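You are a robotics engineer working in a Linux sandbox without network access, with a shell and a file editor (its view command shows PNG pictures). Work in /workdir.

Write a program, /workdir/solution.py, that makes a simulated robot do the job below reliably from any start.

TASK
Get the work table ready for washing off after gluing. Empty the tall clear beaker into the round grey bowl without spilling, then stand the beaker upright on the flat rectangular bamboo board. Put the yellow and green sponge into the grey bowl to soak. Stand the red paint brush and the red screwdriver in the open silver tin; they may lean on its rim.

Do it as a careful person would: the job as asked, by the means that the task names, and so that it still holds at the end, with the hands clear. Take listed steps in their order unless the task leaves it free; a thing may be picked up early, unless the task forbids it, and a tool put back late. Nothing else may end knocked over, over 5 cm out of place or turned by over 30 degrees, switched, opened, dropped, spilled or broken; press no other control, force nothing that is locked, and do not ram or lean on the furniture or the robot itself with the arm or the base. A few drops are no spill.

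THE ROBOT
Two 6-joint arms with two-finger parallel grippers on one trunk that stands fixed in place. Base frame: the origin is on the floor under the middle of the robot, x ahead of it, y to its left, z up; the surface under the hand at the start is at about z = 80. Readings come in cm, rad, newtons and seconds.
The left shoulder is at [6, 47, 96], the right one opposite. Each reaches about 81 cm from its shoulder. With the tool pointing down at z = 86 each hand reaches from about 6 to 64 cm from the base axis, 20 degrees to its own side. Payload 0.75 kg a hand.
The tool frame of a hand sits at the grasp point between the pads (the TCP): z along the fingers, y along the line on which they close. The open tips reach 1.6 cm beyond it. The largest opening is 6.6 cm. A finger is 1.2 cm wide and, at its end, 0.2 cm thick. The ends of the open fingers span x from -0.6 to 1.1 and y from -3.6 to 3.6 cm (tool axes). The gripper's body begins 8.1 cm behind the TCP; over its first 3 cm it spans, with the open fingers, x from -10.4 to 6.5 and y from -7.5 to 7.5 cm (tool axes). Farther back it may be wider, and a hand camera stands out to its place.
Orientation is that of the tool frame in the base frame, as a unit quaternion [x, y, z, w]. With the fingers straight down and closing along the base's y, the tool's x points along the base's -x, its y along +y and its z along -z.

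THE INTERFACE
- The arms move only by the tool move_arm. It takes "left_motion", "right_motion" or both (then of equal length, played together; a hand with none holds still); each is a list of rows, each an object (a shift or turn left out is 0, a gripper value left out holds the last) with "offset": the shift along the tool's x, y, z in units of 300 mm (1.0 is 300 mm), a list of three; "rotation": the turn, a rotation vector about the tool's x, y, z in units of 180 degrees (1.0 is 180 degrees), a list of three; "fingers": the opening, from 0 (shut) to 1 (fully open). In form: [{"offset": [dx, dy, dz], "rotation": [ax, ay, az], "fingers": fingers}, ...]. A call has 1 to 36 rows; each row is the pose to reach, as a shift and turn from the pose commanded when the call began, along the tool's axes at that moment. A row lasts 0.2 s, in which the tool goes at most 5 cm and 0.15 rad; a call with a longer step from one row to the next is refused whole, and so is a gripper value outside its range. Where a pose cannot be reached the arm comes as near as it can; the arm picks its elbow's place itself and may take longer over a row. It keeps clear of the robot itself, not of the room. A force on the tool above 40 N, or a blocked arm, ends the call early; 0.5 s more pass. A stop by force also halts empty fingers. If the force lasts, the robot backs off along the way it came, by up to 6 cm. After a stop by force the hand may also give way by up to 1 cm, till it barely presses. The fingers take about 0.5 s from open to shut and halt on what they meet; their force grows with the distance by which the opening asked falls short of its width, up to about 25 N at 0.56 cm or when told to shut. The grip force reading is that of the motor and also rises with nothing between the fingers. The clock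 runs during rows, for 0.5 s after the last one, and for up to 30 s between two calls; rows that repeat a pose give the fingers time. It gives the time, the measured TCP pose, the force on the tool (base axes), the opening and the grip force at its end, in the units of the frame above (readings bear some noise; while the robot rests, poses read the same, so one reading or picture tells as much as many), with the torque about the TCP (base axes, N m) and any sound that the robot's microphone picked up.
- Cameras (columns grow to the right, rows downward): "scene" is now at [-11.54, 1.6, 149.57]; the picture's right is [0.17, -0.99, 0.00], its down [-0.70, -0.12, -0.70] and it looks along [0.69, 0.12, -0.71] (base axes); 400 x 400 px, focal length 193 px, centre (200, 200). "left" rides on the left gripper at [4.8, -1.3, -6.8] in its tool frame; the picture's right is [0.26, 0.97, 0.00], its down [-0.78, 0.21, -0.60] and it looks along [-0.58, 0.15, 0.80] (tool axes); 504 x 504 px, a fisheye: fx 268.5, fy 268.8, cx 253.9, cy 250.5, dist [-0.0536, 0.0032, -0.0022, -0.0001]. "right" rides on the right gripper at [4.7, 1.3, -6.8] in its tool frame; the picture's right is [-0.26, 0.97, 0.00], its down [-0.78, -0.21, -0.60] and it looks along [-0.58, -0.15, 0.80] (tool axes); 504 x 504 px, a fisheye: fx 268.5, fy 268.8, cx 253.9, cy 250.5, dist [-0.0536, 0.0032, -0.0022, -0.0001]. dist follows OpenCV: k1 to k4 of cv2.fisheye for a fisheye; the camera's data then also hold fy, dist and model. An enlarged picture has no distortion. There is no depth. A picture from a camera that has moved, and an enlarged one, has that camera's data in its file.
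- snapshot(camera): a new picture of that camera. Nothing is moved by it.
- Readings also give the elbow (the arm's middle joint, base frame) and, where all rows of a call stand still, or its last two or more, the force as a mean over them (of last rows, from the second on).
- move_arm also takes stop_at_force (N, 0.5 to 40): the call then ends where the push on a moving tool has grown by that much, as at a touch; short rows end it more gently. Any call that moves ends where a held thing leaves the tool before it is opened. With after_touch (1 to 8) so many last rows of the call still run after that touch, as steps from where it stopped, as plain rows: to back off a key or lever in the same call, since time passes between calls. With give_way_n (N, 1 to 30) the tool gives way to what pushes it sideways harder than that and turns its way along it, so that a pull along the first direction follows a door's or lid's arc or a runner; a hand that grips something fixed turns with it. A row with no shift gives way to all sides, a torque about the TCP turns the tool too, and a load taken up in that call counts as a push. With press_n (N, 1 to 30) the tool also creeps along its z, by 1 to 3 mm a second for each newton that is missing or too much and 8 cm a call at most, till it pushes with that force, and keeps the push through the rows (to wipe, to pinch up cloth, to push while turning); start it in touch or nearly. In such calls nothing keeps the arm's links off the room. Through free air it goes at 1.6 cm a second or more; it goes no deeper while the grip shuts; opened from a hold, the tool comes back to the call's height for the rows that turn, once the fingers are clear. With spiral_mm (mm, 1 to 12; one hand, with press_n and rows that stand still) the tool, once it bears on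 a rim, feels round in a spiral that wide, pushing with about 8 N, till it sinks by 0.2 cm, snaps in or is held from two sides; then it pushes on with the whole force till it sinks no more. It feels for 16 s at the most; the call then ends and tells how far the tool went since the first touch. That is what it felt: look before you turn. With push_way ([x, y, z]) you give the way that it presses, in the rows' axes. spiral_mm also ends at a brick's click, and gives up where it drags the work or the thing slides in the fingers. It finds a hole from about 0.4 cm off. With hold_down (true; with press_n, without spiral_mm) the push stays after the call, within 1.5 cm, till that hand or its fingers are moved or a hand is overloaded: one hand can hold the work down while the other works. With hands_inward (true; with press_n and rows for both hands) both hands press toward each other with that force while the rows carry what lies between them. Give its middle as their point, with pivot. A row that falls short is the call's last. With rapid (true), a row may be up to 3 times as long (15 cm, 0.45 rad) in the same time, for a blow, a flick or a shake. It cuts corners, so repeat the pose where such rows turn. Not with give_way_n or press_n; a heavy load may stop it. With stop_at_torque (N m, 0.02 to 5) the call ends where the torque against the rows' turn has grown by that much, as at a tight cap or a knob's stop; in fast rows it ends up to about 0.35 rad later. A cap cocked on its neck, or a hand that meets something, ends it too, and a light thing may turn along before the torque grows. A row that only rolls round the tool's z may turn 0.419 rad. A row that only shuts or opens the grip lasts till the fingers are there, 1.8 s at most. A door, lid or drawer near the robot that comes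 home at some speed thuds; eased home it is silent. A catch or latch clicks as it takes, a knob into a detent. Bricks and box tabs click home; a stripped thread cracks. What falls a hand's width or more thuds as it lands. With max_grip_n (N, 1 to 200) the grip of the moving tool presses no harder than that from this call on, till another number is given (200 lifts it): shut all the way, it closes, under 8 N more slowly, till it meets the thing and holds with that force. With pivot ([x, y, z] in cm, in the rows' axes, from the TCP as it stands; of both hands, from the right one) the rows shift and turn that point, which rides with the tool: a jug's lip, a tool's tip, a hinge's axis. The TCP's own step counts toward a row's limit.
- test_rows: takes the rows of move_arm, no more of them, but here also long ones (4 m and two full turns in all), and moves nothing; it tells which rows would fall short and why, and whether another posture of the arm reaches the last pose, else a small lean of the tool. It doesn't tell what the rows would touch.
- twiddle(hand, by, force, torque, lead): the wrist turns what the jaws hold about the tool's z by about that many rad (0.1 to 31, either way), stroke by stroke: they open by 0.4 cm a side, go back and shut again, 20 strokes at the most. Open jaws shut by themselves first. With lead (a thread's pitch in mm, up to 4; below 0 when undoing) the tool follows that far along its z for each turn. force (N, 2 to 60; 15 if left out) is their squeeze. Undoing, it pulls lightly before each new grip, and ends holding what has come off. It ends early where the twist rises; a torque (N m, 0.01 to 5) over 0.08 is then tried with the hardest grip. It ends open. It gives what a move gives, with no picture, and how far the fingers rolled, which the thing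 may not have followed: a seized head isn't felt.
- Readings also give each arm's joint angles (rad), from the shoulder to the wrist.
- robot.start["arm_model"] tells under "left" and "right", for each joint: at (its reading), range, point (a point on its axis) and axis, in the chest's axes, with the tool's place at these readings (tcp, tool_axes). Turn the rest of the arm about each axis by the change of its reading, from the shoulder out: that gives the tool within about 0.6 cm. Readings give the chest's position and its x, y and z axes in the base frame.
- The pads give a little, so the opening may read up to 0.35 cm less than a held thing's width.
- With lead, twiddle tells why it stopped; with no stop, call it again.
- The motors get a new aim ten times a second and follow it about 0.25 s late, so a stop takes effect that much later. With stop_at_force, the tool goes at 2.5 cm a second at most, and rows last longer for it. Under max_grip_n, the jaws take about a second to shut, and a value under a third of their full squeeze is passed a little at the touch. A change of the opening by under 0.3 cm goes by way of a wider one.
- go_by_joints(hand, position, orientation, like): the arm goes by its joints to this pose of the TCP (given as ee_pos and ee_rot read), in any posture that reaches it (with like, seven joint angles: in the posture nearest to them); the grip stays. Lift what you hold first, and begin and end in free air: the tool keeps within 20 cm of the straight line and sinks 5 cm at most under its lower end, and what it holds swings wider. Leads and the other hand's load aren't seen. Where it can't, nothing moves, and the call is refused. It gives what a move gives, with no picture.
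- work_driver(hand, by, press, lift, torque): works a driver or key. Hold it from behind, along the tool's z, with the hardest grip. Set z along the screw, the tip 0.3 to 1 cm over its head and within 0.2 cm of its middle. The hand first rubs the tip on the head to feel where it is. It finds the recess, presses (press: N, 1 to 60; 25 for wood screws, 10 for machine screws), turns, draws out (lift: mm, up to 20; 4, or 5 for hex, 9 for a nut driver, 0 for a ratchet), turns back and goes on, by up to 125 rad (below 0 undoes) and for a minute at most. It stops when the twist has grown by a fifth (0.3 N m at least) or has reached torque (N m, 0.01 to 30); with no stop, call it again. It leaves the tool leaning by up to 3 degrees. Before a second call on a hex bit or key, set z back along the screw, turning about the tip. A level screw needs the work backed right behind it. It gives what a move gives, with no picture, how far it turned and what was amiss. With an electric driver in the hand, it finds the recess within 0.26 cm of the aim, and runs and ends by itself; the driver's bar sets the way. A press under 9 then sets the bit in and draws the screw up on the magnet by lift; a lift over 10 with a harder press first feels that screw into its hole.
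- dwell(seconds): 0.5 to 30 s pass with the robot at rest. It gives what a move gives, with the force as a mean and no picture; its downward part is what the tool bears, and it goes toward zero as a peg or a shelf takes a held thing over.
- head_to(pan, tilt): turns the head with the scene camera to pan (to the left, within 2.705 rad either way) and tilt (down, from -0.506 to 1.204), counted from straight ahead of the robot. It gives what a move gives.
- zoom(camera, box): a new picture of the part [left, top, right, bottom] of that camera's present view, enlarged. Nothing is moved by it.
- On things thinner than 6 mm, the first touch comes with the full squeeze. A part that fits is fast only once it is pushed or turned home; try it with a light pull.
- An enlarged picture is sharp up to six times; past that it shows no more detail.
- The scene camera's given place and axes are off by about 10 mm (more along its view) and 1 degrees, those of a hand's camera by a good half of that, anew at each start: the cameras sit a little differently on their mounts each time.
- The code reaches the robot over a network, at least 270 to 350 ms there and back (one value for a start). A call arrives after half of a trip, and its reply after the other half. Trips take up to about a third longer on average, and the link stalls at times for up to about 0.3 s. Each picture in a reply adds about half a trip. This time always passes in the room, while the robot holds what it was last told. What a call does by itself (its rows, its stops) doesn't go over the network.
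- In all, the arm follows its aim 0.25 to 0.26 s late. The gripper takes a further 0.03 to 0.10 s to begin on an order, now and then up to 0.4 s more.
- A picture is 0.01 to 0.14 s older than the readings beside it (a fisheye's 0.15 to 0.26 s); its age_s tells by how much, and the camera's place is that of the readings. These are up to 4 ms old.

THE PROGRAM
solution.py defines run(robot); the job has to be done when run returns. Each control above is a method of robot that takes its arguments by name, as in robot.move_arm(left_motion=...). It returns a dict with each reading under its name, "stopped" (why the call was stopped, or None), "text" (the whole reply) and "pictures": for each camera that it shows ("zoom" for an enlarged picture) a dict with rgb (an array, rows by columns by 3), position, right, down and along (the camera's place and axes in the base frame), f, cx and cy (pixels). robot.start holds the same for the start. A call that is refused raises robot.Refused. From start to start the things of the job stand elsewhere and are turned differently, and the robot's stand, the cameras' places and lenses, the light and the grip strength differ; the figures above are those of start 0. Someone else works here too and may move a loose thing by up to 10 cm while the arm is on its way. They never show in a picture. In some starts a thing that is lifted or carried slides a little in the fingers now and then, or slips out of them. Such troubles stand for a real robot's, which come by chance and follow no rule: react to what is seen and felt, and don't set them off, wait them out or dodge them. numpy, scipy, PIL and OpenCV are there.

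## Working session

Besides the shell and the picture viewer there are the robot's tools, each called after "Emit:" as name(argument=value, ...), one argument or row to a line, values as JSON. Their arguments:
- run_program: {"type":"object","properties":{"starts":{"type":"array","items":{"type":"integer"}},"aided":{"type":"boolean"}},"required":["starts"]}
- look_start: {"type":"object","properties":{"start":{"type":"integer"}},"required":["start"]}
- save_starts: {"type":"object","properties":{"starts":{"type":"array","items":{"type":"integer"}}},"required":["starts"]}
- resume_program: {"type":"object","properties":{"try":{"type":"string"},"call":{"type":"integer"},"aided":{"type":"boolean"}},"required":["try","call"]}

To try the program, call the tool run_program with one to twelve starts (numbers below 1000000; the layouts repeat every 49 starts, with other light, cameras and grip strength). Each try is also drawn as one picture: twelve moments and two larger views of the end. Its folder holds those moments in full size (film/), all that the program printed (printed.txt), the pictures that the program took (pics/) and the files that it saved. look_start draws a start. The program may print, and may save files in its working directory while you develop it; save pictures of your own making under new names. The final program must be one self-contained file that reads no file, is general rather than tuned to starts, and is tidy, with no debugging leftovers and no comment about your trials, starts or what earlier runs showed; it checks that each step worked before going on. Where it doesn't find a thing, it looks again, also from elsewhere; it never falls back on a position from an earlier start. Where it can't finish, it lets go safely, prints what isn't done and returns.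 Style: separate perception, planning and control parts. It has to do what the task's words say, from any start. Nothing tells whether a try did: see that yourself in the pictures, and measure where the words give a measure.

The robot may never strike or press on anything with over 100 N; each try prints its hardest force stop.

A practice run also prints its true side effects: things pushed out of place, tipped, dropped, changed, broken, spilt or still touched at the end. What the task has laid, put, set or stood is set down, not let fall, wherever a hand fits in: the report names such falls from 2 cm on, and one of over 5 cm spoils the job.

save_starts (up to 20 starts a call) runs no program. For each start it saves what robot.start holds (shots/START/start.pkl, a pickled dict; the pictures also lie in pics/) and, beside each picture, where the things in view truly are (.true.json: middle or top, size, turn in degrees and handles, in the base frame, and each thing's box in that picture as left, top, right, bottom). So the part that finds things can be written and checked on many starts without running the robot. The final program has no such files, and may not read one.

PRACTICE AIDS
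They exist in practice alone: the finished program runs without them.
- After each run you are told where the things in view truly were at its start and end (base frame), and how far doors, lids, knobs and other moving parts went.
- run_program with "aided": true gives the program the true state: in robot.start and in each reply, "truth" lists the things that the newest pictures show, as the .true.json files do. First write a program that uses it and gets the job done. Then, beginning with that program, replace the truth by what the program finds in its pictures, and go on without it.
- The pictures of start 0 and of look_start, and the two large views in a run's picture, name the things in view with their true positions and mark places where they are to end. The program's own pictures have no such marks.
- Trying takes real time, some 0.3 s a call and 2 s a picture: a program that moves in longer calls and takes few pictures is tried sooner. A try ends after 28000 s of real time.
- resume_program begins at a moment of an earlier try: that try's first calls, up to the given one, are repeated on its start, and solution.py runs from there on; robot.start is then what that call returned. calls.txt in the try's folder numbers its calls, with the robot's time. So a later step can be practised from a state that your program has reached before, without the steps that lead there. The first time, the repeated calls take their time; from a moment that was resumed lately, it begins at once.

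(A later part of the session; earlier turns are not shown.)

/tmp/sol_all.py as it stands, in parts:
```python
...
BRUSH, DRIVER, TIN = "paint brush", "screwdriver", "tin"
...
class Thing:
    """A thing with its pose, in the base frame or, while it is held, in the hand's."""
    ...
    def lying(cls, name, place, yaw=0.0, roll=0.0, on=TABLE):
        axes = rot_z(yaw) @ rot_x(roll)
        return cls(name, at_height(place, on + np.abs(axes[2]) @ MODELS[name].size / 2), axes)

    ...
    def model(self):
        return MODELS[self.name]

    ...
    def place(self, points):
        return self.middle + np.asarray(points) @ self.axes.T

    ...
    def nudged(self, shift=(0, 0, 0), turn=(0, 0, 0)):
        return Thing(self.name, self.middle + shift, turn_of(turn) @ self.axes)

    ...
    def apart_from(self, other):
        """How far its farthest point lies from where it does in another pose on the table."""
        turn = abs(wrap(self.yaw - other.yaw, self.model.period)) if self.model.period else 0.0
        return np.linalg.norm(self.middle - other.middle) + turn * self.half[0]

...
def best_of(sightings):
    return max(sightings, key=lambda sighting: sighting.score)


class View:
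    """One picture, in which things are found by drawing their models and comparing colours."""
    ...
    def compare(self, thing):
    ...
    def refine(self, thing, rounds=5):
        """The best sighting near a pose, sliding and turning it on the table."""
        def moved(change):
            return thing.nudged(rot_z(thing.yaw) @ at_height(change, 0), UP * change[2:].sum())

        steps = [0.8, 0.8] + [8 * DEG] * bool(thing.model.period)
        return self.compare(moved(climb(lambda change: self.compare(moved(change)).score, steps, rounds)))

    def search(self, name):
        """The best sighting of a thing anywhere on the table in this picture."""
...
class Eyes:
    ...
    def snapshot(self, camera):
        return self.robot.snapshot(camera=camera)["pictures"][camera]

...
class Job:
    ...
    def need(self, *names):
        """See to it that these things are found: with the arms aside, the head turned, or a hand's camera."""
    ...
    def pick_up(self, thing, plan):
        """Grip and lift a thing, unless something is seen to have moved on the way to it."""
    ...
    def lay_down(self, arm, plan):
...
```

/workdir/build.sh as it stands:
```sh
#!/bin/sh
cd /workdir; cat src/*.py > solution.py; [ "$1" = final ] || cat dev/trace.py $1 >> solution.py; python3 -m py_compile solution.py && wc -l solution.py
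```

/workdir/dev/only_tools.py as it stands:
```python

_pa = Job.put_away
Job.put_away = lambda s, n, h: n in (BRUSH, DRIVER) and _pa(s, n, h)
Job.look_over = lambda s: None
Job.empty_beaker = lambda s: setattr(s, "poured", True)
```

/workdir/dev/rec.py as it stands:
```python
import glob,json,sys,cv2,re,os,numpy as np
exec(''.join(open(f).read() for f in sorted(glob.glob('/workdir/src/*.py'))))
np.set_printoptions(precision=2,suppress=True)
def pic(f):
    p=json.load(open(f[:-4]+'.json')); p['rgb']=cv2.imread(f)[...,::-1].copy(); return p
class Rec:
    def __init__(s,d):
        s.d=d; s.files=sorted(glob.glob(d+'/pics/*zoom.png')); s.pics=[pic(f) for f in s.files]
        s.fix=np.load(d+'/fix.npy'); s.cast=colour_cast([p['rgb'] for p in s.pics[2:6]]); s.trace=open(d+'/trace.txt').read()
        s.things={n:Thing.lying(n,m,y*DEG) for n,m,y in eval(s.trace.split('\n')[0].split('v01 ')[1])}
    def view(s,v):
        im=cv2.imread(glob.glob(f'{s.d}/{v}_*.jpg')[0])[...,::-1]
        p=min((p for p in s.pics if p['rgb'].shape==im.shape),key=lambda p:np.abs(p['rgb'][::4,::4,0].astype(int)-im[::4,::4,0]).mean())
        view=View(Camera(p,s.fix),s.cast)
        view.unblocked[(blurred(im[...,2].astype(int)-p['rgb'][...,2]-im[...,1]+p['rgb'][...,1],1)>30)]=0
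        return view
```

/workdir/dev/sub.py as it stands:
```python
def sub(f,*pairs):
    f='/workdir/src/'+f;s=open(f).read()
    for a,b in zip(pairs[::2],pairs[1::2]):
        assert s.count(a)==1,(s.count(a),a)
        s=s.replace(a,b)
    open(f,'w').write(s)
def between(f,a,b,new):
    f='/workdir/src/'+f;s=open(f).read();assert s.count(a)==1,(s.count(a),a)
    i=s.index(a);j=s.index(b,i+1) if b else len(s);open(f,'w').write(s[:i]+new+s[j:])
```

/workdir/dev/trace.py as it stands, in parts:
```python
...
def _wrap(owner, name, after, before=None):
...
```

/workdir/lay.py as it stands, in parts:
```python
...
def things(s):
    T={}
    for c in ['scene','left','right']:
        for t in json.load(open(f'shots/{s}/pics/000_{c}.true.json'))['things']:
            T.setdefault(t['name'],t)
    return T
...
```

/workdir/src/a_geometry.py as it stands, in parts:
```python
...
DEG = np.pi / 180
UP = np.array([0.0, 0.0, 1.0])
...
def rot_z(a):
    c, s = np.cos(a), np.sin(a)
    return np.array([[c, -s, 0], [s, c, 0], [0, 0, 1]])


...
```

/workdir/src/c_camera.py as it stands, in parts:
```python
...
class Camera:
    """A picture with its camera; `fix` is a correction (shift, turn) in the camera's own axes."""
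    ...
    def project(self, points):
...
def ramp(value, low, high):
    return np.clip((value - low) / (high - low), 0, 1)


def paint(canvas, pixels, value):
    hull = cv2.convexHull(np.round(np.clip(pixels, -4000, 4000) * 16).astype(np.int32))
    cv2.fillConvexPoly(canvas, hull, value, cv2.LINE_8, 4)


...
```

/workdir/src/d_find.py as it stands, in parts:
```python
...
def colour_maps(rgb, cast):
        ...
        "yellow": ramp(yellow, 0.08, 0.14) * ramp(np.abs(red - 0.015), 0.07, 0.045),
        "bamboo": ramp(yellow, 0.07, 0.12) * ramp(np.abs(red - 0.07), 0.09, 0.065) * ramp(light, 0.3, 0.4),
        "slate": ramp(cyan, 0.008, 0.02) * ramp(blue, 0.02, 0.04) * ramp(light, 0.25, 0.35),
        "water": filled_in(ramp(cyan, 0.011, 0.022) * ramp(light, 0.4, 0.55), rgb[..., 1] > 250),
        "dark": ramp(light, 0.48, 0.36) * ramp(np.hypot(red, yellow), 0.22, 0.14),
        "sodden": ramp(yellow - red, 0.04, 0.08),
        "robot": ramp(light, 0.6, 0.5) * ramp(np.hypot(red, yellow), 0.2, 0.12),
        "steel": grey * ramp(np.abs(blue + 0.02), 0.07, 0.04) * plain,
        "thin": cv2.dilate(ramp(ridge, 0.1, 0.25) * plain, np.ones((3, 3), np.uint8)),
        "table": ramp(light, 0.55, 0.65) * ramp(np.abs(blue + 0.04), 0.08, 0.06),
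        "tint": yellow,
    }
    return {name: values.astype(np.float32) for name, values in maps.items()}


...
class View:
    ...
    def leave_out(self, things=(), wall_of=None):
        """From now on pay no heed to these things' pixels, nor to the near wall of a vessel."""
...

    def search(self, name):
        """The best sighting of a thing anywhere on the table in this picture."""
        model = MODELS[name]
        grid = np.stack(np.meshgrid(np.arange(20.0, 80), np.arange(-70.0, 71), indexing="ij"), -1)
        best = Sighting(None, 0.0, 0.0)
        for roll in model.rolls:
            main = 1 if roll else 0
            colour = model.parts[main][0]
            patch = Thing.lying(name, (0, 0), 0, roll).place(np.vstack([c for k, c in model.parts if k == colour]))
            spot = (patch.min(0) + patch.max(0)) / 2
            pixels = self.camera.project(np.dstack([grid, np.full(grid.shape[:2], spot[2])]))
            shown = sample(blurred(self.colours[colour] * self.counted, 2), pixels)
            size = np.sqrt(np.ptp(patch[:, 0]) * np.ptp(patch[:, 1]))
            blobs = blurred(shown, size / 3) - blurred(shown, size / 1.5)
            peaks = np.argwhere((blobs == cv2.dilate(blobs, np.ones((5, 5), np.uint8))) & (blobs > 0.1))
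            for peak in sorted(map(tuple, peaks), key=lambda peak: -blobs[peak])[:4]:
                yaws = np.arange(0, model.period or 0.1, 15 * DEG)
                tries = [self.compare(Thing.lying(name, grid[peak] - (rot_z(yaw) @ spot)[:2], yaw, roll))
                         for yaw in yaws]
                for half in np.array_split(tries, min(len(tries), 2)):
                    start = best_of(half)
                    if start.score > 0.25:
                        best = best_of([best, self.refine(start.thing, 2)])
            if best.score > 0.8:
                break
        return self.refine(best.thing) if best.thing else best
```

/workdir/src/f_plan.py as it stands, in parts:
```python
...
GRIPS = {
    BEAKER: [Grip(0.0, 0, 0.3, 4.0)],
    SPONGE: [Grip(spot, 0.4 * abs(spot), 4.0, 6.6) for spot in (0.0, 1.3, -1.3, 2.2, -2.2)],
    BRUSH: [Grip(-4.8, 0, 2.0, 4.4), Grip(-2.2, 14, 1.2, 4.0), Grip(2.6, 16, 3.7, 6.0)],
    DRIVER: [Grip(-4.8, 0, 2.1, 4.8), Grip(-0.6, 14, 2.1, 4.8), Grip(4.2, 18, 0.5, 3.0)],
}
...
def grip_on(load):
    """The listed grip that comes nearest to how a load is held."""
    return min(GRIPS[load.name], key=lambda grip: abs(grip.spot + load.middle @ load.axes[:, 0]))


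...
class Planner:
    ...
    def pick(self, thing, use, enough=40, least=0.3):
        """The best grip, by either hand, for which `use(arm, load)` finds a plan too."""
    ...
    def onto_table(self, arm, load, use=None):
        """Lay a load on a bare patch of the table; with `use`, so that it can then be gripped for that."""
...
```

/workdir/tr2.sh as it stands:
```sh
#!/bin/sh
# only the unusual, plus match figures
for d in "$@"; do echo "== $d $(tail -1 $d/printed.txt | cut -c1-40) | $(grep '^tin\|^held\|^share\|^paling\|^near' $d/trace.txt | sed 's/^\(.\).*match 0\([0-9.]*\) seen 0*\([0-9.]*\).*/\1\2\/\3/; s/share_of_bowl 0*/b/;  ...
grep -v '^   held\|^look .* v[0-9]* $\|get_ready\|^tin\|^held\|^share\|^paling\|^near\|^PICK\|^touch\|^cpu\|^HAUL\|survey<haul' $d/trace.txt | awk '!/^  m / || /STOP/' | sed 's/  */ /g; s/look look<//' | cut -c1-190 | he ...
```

Emit:
resume_program(
  try="runs/050_start3005",
  call=131,
)

```text
start 3005: the program crashed; ended at 259 s after 0 calls; force stops 0; side effects: none; picture: runs/051_start3005/film.png
truly, at the start (base frame, cm): tall plastic beaker middle [40.4, 24.0, 86.0], turned -76.0 degrees; grey water bowl middle [55.0, 25.0, 83.0], turned -90.0 degrees; bamboo panel middle [48.3, 44.8, 80.9], turned 177.0 degrees; sponge middle [45.9, 5.5, 81.6]; paint brush middle [40.8, -24.8, 80.6], turned 130.0 degrees; brush tin middle [52.3, -10.8, 84.2], turned -137.0 degrees; grey sander stand middle [71.7, 176.6, 37.5], turned -90.0 degrees; red screwdriver middle [53.9, -31.6, 81.1], turned -61.0 degrees; maple glue block middle [62.0, 5.0, 81.6], turned 0.0 degrees
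truly, at the end (base frame, cm): tall plastic beaker middle [48.4, 45.2, 87.9], turned -60.0 degrees; grey water bowl middle [55.0, 25.0, 83.0], turned -90.0 degrees; bamboo panel middle [48.3, 44.8, 80.9], turned 177.0 degrees; sponge middle [54.7, 24.9, 82.0]; paint brush middle [46.7, -29.0, 80.6], turned 144.0 degrees; brush tin middle [52.3, -10.8, 84.2], turned -137.0 degrees; red screwdriver middle [53.9, -31.6, 81.1], turned -61.0 degrees; front parallel clamp handle middle [31.3, 67.7, 84.4], turned to 0.0 degrees (shut -2880.0, open 2880.0)
truly, parts that move: front parallel clamp handle turns from -2880 (shut) to 2880 (open) degrees: 0 at the start, 0 to 0 on the way, 0 at the end; green trigger clamp jaw slides from 0 (shut) to 150 (open) mm: 120 at the start, 120 to 120 on the way, 120 at the end; green trigger clamp trigger turns from 0 (shut) to 22 (open) degrees: -0 at the start, -0 to -0 on the way, -0 at the end
Traceback (most recent call last):
  File "solution.py", line 1888, in run
    _run(_Spy(robot)); _say("cpu", round(_time.process_time()))
    ~~~~^^^^^^^^^^^^^
  File "solution.py", line 1818, in run
    Job(robot).run()
    ~~~^^^^^^^
  File "solution.py", line 1449, in __init__
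    self.eyes = Eyes(robot, list(self.arms.values()))
                ~~~~^^^^^^^^^^^^^^^^^^^^^^^^^^^^^^^^^
  File "solution.py", line 760, in __init__
    self.hand_pictures = {arm.side: [robot.start["pictures"][arm.side]] for arm in arms}
                                     ~~~~~~~~~~~~~~~~~~~~~~~^^^^^^^^^^
KeyError: 'left'
```

```bash
cd /workdir; cat >> dev/only_tools.py <<'EOF'
def _pics(s, robot, arms):
    for a in arms:
        if a.side not in robot.start["pictures"]: robot.start["pictures"][a.side] = robot.snapshot(camera=a.side)["pictures"][a.side]
_wrap(Eyes, "__init__", None, _pics)
EOF
./build.sh dev/only_tools.py
```

```text
1914 solution.py
```

Emit:
resume_program(
  try="runs/050_start3005",
  call=131,
)

```text
start 3005: the program ran to its end; ended at 510 s after 137 calls; force stops 0; side effects: none; picture: runs/052_start3005/film.png
truly, at the start (base frame, cm): tall plastic beaker middle [40.4, 24.0, 86.0], turned -76.0 degrees; grey water bowl middle [55.0, 25.0, 83.0], turned -90.0 degrees; bamboo panel middle [48.3, 44.8, 80.9], turned 177.0 degrees; sponge middle [45.9, 5.5, 81.6]; paint brush middle [40.8, -24.8, 80.6], turned 130.0 degrees; brush tin middle [52.3, -10.8, 84.2], turned -137.0 degrees; grey sander stand middle [71.7, 176.6, 37.5], turned -90.0 degrees; red screwdriver middle [53.9, -31.6, 81.1], turned -61.0 degrees; maple glue block middle [62.0, 5.0, 81.6], turned 0.0 degrees
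truly, at the end (base frame, cm): tall plastic beaker middle [48.4, 45.2, 87.9], turned -60.0 degrees; grey water bowl middle [55.0, 25.0, 83.0], turned -90.0 degrees; bamboo panel middle [48.3, 44.8, 80.9], turned 177.0 degrees; sponge middle [54.7, 24.9, 82.0]; paint brush middle [54.6, -11.3, 87.7], turned 150.0 degrees; brush tin middle [52.6, -10.1, 84.2], turned -128.0 degrees; red screwdriver middle [52.2, -9.0, 86.5], turned -149.0 degrees; front parallel clamp handle middle [31.3, 67.7, 84.4], turned to 0.0 degrees (shut -2880.0, open 2880.0)
truly, parts that move: front parallel clamp handle turns from -2880 (shut) to 2880 (open) degrees: 0 at the start, 0 to 0 on the way, 0 at the end; green trigger clamp jaw slides from 0 (shut) to 150 (open) mm: 120 at the start, 120 to 120 on the way, 120 at the end; green trigger clamp trigger turns from 0 (shut) to 22 (open) degrees: -0 at the start, -0 to -0 on the way, -0 at the end; green trigger clamp release button slides from 0 (shut) to 5 (open) mm: -0 at the start, -0 to -0 on the way, -0 at the end
The job is done.
```

```bash
cd /workdir; ./tr2.sh runs/052_*; grep PICK runs/052_start3005/trace.txt; cp dev/only_tools.py dev/alt_grips.py; cat >> dev/alt_grips.py <<'EOF'
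_fg = flat_grips; _F = [None, None]
def flat_grips(t): return [g for g in _fg(t) if t is not _F[0] or _F[1](g[3])]
_st = Job.stand_tool; _done = set()
def _st2(s, name):
    P = s.planner
    if name not in _done:
        _done.add(name)
        for test in [lambda l: grip_on(l) is GRIPS[name][2], lambda l: l.axes[0, 0] < 0] + [lambda l: grip_on(l) is GRIPS[name][1]] * (name == DRIVER):
            s.need(name); _F[:] = s.scene.things[name], test
            p = P.pick(_F[0], lambda a, l: P.onto_table(a, l, P.into_tin))
            if p:
                s.pick_up(_F[0], p); a = s.arms[p.arm.side]
                if a.load: s.lay_down(a, P.onto_table(a.model, a.load, P.into_tin))
        if name == BRUSH: s.need(name); _F[:] = s.scene.things[name], lambda l: grip_on(l) is GRIPS[name][1]
    _st(s, name)
Job.stand_tool = _st2
EOF
./build.sh dev/alt_grips.py
```

```text
== runs/052_start3005 The job is done. | h.76/.67 t.73/.64 h.85/.73 t.81/.36  cpu 19
survey<lay_down v08 [('paint brush', [36.0, 3.6, 80.6], -88)]
PICK paint brush right cost 27.4 lean [-6.  0.]
PICK paint brush left cost 0.8 lean [-0.  0.]
PICK screwdriver right cost 1.4 lean [ 0. -0.]
1930 solution.py
```

Emit:
run_program(
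  starts=[3008,3010],
)

```text
start 3008: the program ran to its end; ended at 508 s after 251 calls; force stops 0; side effects: none; picture: runs/053_start3008/film.png
truly, at the start (base frame, cm): tall plastic beaker middle [38.4, 20.1, 86.0], turned 123.0 degrees; grey water bowl middle [55.0, 25.0, 83.0], turned -90.0 degrees; bamboo panel middle [43.0, 40.0, 80.9], turned 0.0 degrees; sponge middle [40.1, 8.6, 81.6]; paint brush middle [33.3, -18.8, 80.6], turned 91.0 degrees; brush tin middle [49.3, -9.7, 84.2], turned 29.0 degrees; red screwdriver middle [53.0, -24.8, 81.1], turned 62.0 degrees
truly, at the end (base frame, cm): tall plastic beaker middle [38.4, 20.1, 86.0], turned 123.0 degrees; grey water bowl middle [55.0, 25.0, 83.0], turned -90.0 degrees; bamboo panel middle [43.0, 40.0, 80.9], turned 0.0 degrees; sponge middle [40.1, 8.6, 81.6]; paint brush middle [51.8, -7.4, 87.9], turned -133.0 degrees; brush tin middle [50.1, -9.1, 84.2], turned 31.0 degrees; red screwdriver middle [50.8, -9.9, 86.5], turned -152.0 degrees; front parallel clamp handle middle [31.3, 67.7, 84.4], turned to 0.0 degrees (shut -2880.0, open 2880.0)
truly, parts that move: front parallel clamp handle turns from -2880 (shut) to 2880 (open) degrees: 0 at the start, 0 to 0 on the way, 0 at the end; green trigger clamp jaw slides from 0 (shut) to 150 (open) mm: 120 at the start, 120 to 120 on the way, 120 at the end; green trigger clamp trigger turns from 0 (shut) to 22 (open) degrees: -0 at the start, -0 to -0 on the way, -0 at the end; green trigger clamp release button slides from 0 (shut) to 5 (open) mm: -0 at the start, -0 to -0 on the way, -0 at the end
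The job is done.

start 3010: the program ran to its end; ended at 504 s after 251 calls; force stops 0; side effects: none; picture: runs/053_start3010/film.png
truly, at the start (base frame, cm): tall plastic beaker middle [37.4, 25.2, 86.0], turned 86.0 degrees; grey water bowl middle [55.0, 25.0, 83.0], turned -90.0 degrees; bamboo panel middle [37.8, 42.6, 80.9], turned -170.0 degrees; sponge middle [38.5, 11.6, 81.6]; paint brush middle [42.4, -8.2, 80.6], turned -115.0 degrees; brush tin middle [53.0, -9.0, 84.2], turned -90.0 degrees; grey sander stand middle [71.7, 176.6, 37.5], turned -90.0 degrees; red screwdriver middle [51.0, -21.8, 81.1], turned 165.0 degrees
truly, at the end (base frame, cm): tall plastic beaker middle [37.4, 25.2, 86.0], turned 86.0 degrees; grey water bowl middle [55.0, 25.0, 83.0], turned -90.0 degrees; bamboo panel middle [37.8, 42.6, 80.9], turned -170.0 degrees; sponge middle [38.5, 11.6, 81.6]; paint brush middle [55.2, -6.6, 88.0], turned -134.0 degrees; brush tin middle [53.5, -8.5, 84.2], turned -90.0 degrees; red screwdriver middle [53.4, -8.5, 86.6], turned -132.0 degrees; front parallel clamp handle middle [31.3, 67.7, 84.4], turned to 0.0 degrees (shut -2880.0, open 2880.0)
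truly, parts that move: long trigger clamp trigger turns from 0 (shut) to 22 (open) degrees: -0 at the start, -0 to -0 on the way, -0 at the end; long trigger clamp jaw slides from 0 (shut) to 610 (open) mm: 444.8 at the start, 444.8 to 444.8 on the way, 444.8 at the end; front parallel clamp handle turns from -2880 (shut) to 2880 (open) degrees: 0 at the start, 0 to 0 on the way, 0 at the end; green trigger clamp jaw slides from 0 (shut) to 150 (open) mm: 120 at the start, 120 to 120 on the way, 120 at the end; green trigger clamp trigger turns from 0 (shut) to 22 (open) degrees: -0 at the start, -0 to -0 on the way, -0 at the end
The job is done.
```

```bash
cd /workdir; for d in runs/053_*; do echo $d; grep "^PICK\|TROUBLE\|STOP\|^look.*(\|^held\|^tin\|grip<pick" $d/trace.txt | sed 's/  */ /g; s/.*grip<pick.* w / w /' | cut -c1-130 | tail -n +2; done
```

```text
runs/053_start3008
PICK paint brush right cost 20.1 lean [-0. -0.]
 w 3.82 27.5 sp 41.1 
 w 3.81 27.8 sp 41.1 
look look<survey<lay_down v08 [('paint brush', [35.4, -1.9, 80.6], -59)]
PICK paint brush right cost 18.3 lean [12. -0.]
 w 2.24 27.8 sp 54.2 
 w 2.24 28.2 sp 54.2 
look look<survey<lay_down v15 [('paint brush', [39.7, -15.2, 80.6], -46)]
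PICK paint brush right cost 14.4 lean [-0. -0.]
 w 1.69 28.6 sp 46.8 
 w 1.69 27.9 sp 46.8 
held ['v23', 'v24'] paint brush match 0.74 seen 0.80 [ 49.7 -9.5 100. ] tilt 8 ('tip shift', array([-0.37, 0.13, -0.2 ])) 
tin ['v28', 'v29'] paint brush match 0.80 seen 0.55 [50.8 -8.4 87.5] tilt 32 
PICK screwdriver right cost 20.1 lean [6. 0.]
 w 0.48 27.7 sp 53.8 
 w 0.48 28.3 sp 53.7 
look look<survey<lay_down v33 [('screwdriver', [32.9, -2.4, 81.1], 90)]
PICK screwdriver right cost 16.4 lean [-12. -0.]
 w 2.76 28.2 sp 45.0 
 w 2.67 27.9 sp 45.0 
look look<survey<lay_down v40 [('screwdriver', [44.5, 0.4, 81.1], 21)]
PICK screwdriver right cost 18.4 lean [18. 0.]
look look<unmoved<pick_up v45 [('screwdriver', None)]
look look<survey<search_by_head v46 [('screwdriver', [39.7, -4.5, 81.1], 19)]
PICK screwdriver right cost 0.3 lean [-0. 0.]
 w 2.11 27.8 sp 50.6 
 w 2.11 27.5 sp 50.6 
held ['v54', 'v55'] screwdriver match 0.84 seen 0.71 [49.8 -9.5 99.1] tilt 5 ('tip shift', array([0.75, 0.15, 0.45])) 
tin ['v59', 'v60'] screwdriver match 0.75 seen 0.54 [ 49.9 -10.1 86.6] tilt 26 
runs/053_start3010
PICK paint brush right cost 18.9 lean [-0. -0.]
 w 3.72 20.2 sp 51.4 
 w 3.72 19.9 sp 51.4 
look look<survey<lay_down v08 [('paint brush', [35.8, -6.1, 80.6], 82)]
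PICK paint brush right cost 17.1 lean [-0. -0.]
look look<unmoved<pick_up v13 [('screwdriver', None)]
PICK paint brush right cost 14.3 lean [-0. -0.]
look look<unmoved<pick_up v14 [('screwdriver', [57.2, -23.8, 81.1], -19)]
PICK paint brush right cost 14.3 lean [-0. -0.]
 w 1.65 20.2 sp 48.7 
 w 1.65 19.4 sp 48.7 
look look<unmoved<bring v18 [('screwdriver', [50.9, -21.8, 81.1], 165)]
held ['v20', 'v21'] paint brush match 0.76 seen 0.68 [54.1 -9.2 99.5] tilt 12 ('tip shift', array([ 0.22, -0.77, -0.46])) 
tin ['v25', 'v26'] paint brush match 0.81 seen 0.54 [54.3 -7.6 87.5] tilt 32 
PICK screwdriver right cost 25.0 lean [ 6. -0.]
 w 0.51 19.5 sp 50.4 
 w 0.51 19.9 sp 50.4 
look look<survey<lay_down v30 [('screwdriver', [42.1, -6.4, 81.1], 79)]
PICK screwdriver right cost 13.9 lean [-0. -0.]
 w 2.13 19.6 sp 50.7 
 w 2.13 20.3 sp 50.7 
look look<survey<lay_down v37 [('screwdriver', [32.9, 3.0, 81.1], 92)]
PICK screwdriver right cost 19.1 lean [ 6. -0.]
 w 2.22 20.2 sp 54.4 
 w 2.22 20.1 sp 54.4 
look look<survey<lay_down v44 [('screwdriver', [39.1, -0.2, 81.1], 115)]
PICK screwdriver right cost 0.6 lean [-0. -0.]
 w 2.1 20.0 sp 55.3 
 w 2.1 19.9 sp 55.4 
held ['v52', 'v53'] screwdriver match 0.78 seen 0.67 [53.6 -9.3 98.3] tilt 11 ('tip shift', array([ 0.41, -0.57, -0.25])) 
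tin ['v57', 'v58'] screwdriver match 0.66 seen 0.40 [53.1 -8.6 86.7] tilt 22 
```

```bash
cd /workdir/dev; cat > t36.py <<'EOF'
from rec import *
r=Rec('../runs/053_start3010')
a=Thing.lying(DRIVER,(50.9,-21.8),165*DEG); b=Thing.lying(DRIVER,(57.2,-23.8),-19*DEG)
ims=[]
for v in ('v03','v13','v14','v18'):
    V=r.view(v); print(v,[('%.2f %.2f %.2f'%(s.match,s.seen,s.score), s.thing.middle[:2],round(s.thing.yaw/DEG)) for s in (V.compare(a),V.refine(a),V.refine(b),V.search(DRIVER))])
    ims.append(np.vstack([cv2.imread(glob.glob(f'{r.d}/{v}_*')[0]),np.dstack([V.colours['thin']*255,V.unblocked*60,V.colours['pink']*255]).astype(np.uint8)]))
cv2.imwrite('../pics/a.png',np.hstack(ims))
EOF
python3 t36.py
```

```text
v03 [('0.65 1.00 0.65', array([ 50.9, -21.8]), 165), ('0.65 1.00 0.65', array([ 50.9, -21.8]), 165), ('0.52 1.00 0.52', array([ 56.3 , -23.34]), -18), ('0.65 1.00 0.65', array([ 51.03, -21.79]), 166)]Traceback (most recent call last):
  File "/workdir/dev/t36.py", line 6, in <module>
    V=r.view(v); print(v,[('%.2f %.2f %.2f'%(s.match,s.seen,s.score), s.thing.middle[:2],round(s.thing.yaw/DEG)) for s in (V.compare(a),V.refine(a),V.refine(b),V.search(DRIVER))])
                                                                      ^^^^^^^^^^^^^^
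AttributeError: 'NoneType' object has no attribute 'middle'
```

View /workdir/pics/a.png

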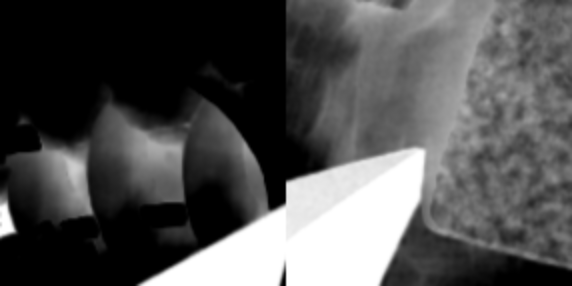

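```bash
cd /workdir/dev; cat > t37.py <<'EOF'
from rec import *
rows=[];seen=set()
for d in sorted(glob.glob('../runs/0[2-9]*_start*'))[::-1]:
    if d[12:] in seen: continue
    try: r=Rec(d)
    except Exception as e: continue
    if DRIVER not in r.things or BRUSH not in r.things: continue
    seen.add(d[12:])
    views=[View(Camera(p,r.fix),r.cast) for p in r.pics[2:6]]
    out=[]
    for n,col in ((DRIVER,'pink'),(BRUSH,'red')):
        t=r.things[n]; V=max(views,key=lambda v:v.compare(t).seen+0.01*v.compare(t).match)
        m=np.zeros_like(V.unblocked)
        for c,p in t.model.parts:
            if c==col: paint(m,V.camera.project(t.place(p)),1)
        m=cv2.erode(m,np.ones((3,3),np.uint8))>0
        out+=[V.compare(t).match,V.colours[col][m].mean(),np.median(V.colours['tint'][m])]
    ms={n[:3]:round(float(best_of(v.compare(t) for v in views).match),2) for n,t in r.things.items() if n not in (BRUSH,DRIVER)}
    rows.append((np.round(out,3).tolist(),d[8:],r.cast,ms))
rows.sort(key=lambda r:r[0])
for r in rows[:8]+rows[-2:]: print(*r[:3])
print()
for r in sorted(rows,key=lambda r:r[0][3])[:6]: print(*r[:3])
A=np.array([r[0] for r in rows]); np.set_printoptions(precision=3); print(len(A),np.percentile(A,[0,5,50,95,100],axis=0))
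for k in ('bea','bow','boa','spo','tin'): print(k,sorted((r[3][k],r[1]) for r in rows if k in r[3])[:5])
EOF
timeout 500 python3 t37.py
```

```text
[0.597, 0.899, -0.047, 0.903, 0.973, 0.009] 049_start2052 [1.08 0.98 0.94]
[0.648, 0.77, -0.03, 0.928, 0.954, 0.032] 053_start3010 [1.06 1.01 0.93]
[0.695, 0.869, -0.041, 0.927, 0.952, 0.02] 029_start315 [1.07 1.01 0.92]
[0.718, 0.89, -0.05, 0.847, 0.999, 0.006] 021_start34 [0.98 1.01 1.01]
[0.732, 0.801, -0.031, 0.915, 0.954, 0.034] 049_start2022 [1.03 1.01 0.96]
[0.735, 0.835, -0.04, 0.84, 0.99, 0.018] 048_start2043 [1.05 1.02 0.94]
[0.743, 0.882, -0.044, 0.901, 0.981, 0.016] 044_start2039 [1.03 1.01 0.96]
[0.756, 0.876, -0.046, 0.905, 0.996, 0.013] 044_start2037 [1.   1.01 0.99]
[0.954, 1.0, -0.057, 0.906, 0.992, 0.017] 049_start2020 [1.01 1.02 0.97]
[0.955, 0.998, -0.052, 0.916, 0.951, 0.02] 050_start2049 [1.06 1.01 0.93]

[0.931, 0.996, -0.053, 0.741, 0.913, 0.019] 049_start2053 [1.02 1.01 0.97]
[0.808, 0.979, -0.053, 0.759, 0.895, 0.008] 028_start252 [0.99 1.01 1.  ]
[0.862, 0.973, -0.043, 0.76, 0.888, 0.02] 050_start3004 [1.09 1.   0.91]
[0.843, 0.995, -0.048, 0.764, 0.891, 0.012] 023_start211 [1.02 1.01 0.97]
[0.829, 0.969, -0.048, 0.776, 0.981, 0.013] 050_start3006 [1.04 1.01 0.95]
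[0.885, 0.969, -0.054, 0.777, 0.986, 0.008] 029_start311 [0.97 1.01 1.01]
72 [[ 0.597  0.77  -0.063  0.741  0.818  0.   ]
 [ 0.726  0.866 -0.06   0.771  0.836  0.005]
 [ 0.897  0.986 -0.051  0.881  0.985  0.015]
 [ 0.95   0.999 -0.041  0.927  0.998  0.023]
 [ 0.955  1.    -0.03   0.934  1.     0.034]]
bea [(0.71, '036_start1007'), (0.79, '023_start211'), (0.79, '036_start1060'), (0.8, '023_start233'), (0.8, '028_start248')]
bow [(0.71, '052_start3005'), (0.82, '023_start242'), (0.82, '053_start3010'), (0.84, '049_start2022'), (0.85, '049_start2018')]
boa [(0.62, '050_start2044'), (0.8, '029_start315'), (0.81, '052_start3005'), (0.86, '053_start3010'), (0.91, '036_start41')]
spo [(0.83, '050_start3001'), (0.87, '049_start2018'), (0.88, '028_start254'), (0.89, '023_start235'), (0.89, '023_start244')]
tin [(0.91, '023_start233'), (0.94, '044_start2034'), (0.95, '021_start28'), (0.95, '023_start198'), (0.95, '023_start241')]
```

```bash
cd /workdir/dev; cat > t38.py <<'EOF'
from rec import *
cols=[]
for d in ('049_start2052','053_start3010','029_start315','021_start34','049_start2022','048_start2043'):
    r=Rec('../runs/'+d); t=r.things[DRIVER]
    V=max([View(Camera(p,r.fix),r.cast) for p in r.pics[2:6]],key=lambda v:v.compare(t).seen+0.01*v.compare(t).match)
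    c=V.camera.project(t.middle).tolist(); print(d,V.compare(t).match,V.refine(t).match)
    mp=np.dstack([V.colours['thin']*255,V.unblocked*0,V.colours['pink']*255]).astype(np.uint8)
    g=np.zeros_like(V.unblocked)
    for _,p in t.model.parts: paint(g,V.camera.project(t.place(p)),110)
    mp[...,1]=g
    cols.append(np.vstack([cv2.resize(cv2.getRectSubPix(np.ascontiguousarray(im),(130,130),c),None,fx=2,fy=2,interpolation=0) for im in (V.camera.rgb[...,::-1],mp)]))
cv2.imwrite('../pics/a.png',np.hstack(cols))
EOF
python3 t38.py
```

```text
049_start2052 0.5972511025365231 0.6108538228523355
053_start3010 0.6481647131400534 0.6531824280241234
029_start315 0.6945561910339456 0.7041829259467185
021_start34 0.7184762827299062 0.7208487703571925
049_start2022 0.7322340676165733 0.7383824826426466
048_start2043 0.7345914990189918 0.7368039063911943
```

View /workdir/pics/a.png

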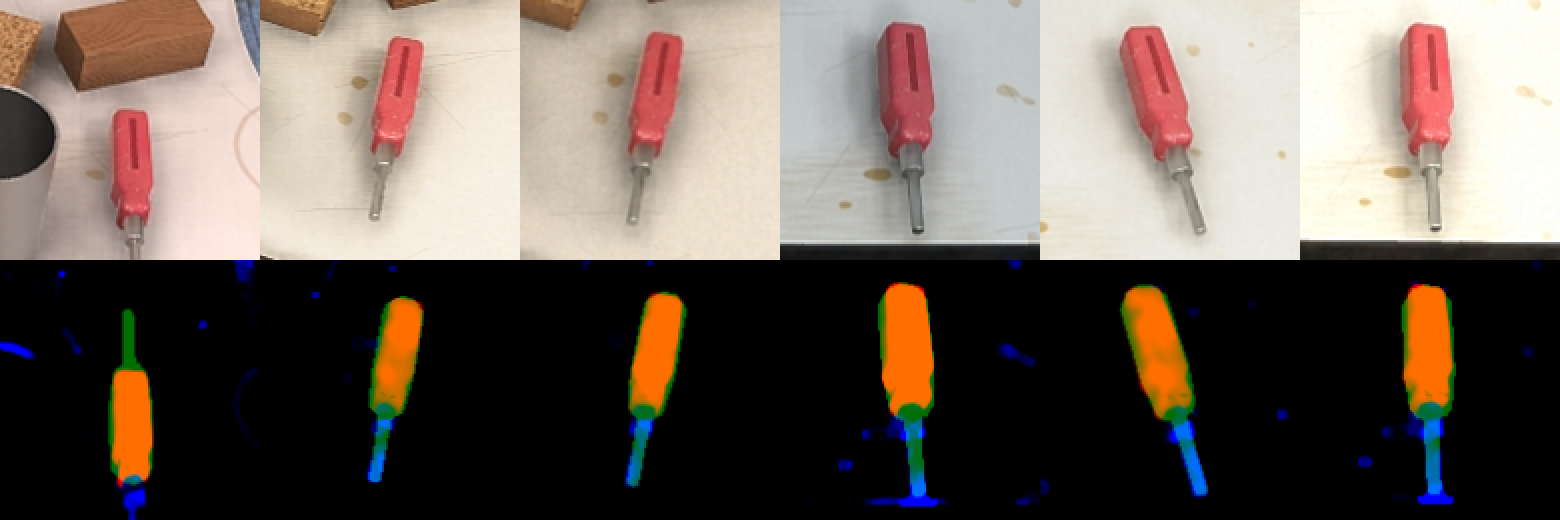

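```bash
cd /workdir/dev; python3 - <<'EOF'
from sub import *
between('d_find.py','''                tries = [self.compare(Thing.lying(name, grid''','''            if best.score > 0.8:''','''                start = best_of(self.compare(Thing.lying(name, grid[peak] - (rot_z(yaw) @ spot)[:2], yaw, roll))
                                for yaw in yaws)
                if start.score > 0.25:
                    best = best_of([best, *self.either_way_round(start.thing, spot[0])])
''')
sub('d_find.py','''    def search(self, name):''','''    def either_way_round(self, thing, pivot):
        """Sightings near a pose and, where the thing's ends differ, swung round about a place along it."""
        near = self.refine(thing, 2)
        if thing.model.period <= np.pi:
            return [near]
        return [near, self.refine(near.thing.nudged(2 * pivot * near.thing.axes[:, 0], np.pi * UP), 2)]

    def search(self, name):''','ramp(ridge, 0.1, 0.25)','ramp(ridge, 0.07, 0.17)')
EOF
cat > t39.py <<'EOF'
from rec import *
from multiprocessing import Pool
def one(d):
    try: r=Rec(d)
    except Exception as e: return
    views=[View(Camera(p,r.fix),r.cast) for p in r.pics[2:6]]
    out=[]
    for n,piv in ((DRIVER,-2.75),(BRUSH,-3.5)):
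        for v in views: v.leave_out([t for t in r.things.values() if t.name not in (n,DRIVER)])
        s,V=max(((v.search(n),v) for v in views),key=lambda x:x[0].score)
        f=V.refine(s.thing.nudged(2*piv*s.thing.axes[:,0],np.pi*UP))
        out+=[s.match,f.match,s.thing.apart_from(r.things[n]) if n in r.things else -1]
    return np.round(out,2).tolist(),d[8:]
ds={d[12:]:d for d in sorted(glob.glob('../runs/0[2-9]*_start*'))}
rows=sorted(filter(None,Pool(4).map(one,ds.values())))
for r in rows[:8]: print(*r)
print([r for r in rows if max(r[0][2],r[0][5])>0.6])
A=np.array([r[0] for r in rows]); print(len(A),np.percentile(A,[0,5,50,95,100],axis=0),np.sort(A[:,0]-A[:,1])[:6])
EOF
nproc; timeout 570 python3 t39.py
```

```text
2
[0.75, 0.52, 0.28, 0.93, 0.41, 0.05] 053_start3010
[0.8, 0.55, 0.2, 0.92, 0.44, 0.05] 049_start2022
[0.82, 0.58, 0.14, 0.93, 0.41, 0.07] 029_start315
[0.82, 0.63, 0.23, 0.85, 0.41, 0.08] 021_start34
[0.83, 0.58, 0.2, 0.84, 0.42, 0.08] 048_start2043
[0.84, 0.58, 0.13, 0.81, 0.68, 0.11] 049_start312
[0.85, 0.59, 0.26, 0.91, 0.41, 0.12] 028_start253
[0.85, 0.61, 0.18, 0.91, 0.58, 0.09] 044_start2037
[([0.85, 0.61, 26.92, 0.9, 0.4, 0.04], '049_start2052')]
69 [[ 0.75  0.52  0.04  0.75  0.37  0.  ]
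 [ 0.82  0.58  0.05  0.77  0.38  0.04]
 [ 0.94  0.65  0.15  0.89  0.43  0.08]
 [ 0.96  0.7   0.32  0.93  0.77  0.14]
 [ 0.97  0.72 26.92  0.94  0.82  0.21]] [0.17 0.19 0.2  0.22 0.23 0.23]
```

```bash
cd /workdir/dev; sed -i 's/^for r in rows\[:8\]: print(\*r)/for r in sorted(rows,key=lambda r:r[0][3]-r[0][4])[:8]: print(*r)/; s/out+=\[s.match,f.match/out+=[s.score,f.score/; s/Pool(4)/Pool(2)/' t39.py; timeout 570 python3 t39.py | head -8; cd ..; ./build.sh
```

```text
[0.84, 0.58, 0.13, 0.81, 0.58, 0.11] 049_start312
[0.95, 0.68, 0.25, 0.85, 0.61, 0.1] 050_start3007
[0.9, 0.66, 0.17, 0.91, 0.66, 0.11] 041_start306
[0.95, 0.68, 0.13, 0.9, 0.65, 0.08] 028_start281
[0.95, 0.68, 0.14, 0.91, 0.65, 0.14] 036_start1016
[0.97, 0.69, 0.15, 0.92, 0.65, 0.16] 023_start232
[0.96, 0.67, 0.1, 0.85, 0.57, 0.06] 050_start3009
[0.9, 0.63, 0.15, 0.87, 0.58, 0.1] 049_start2038
1910 solution.py
```

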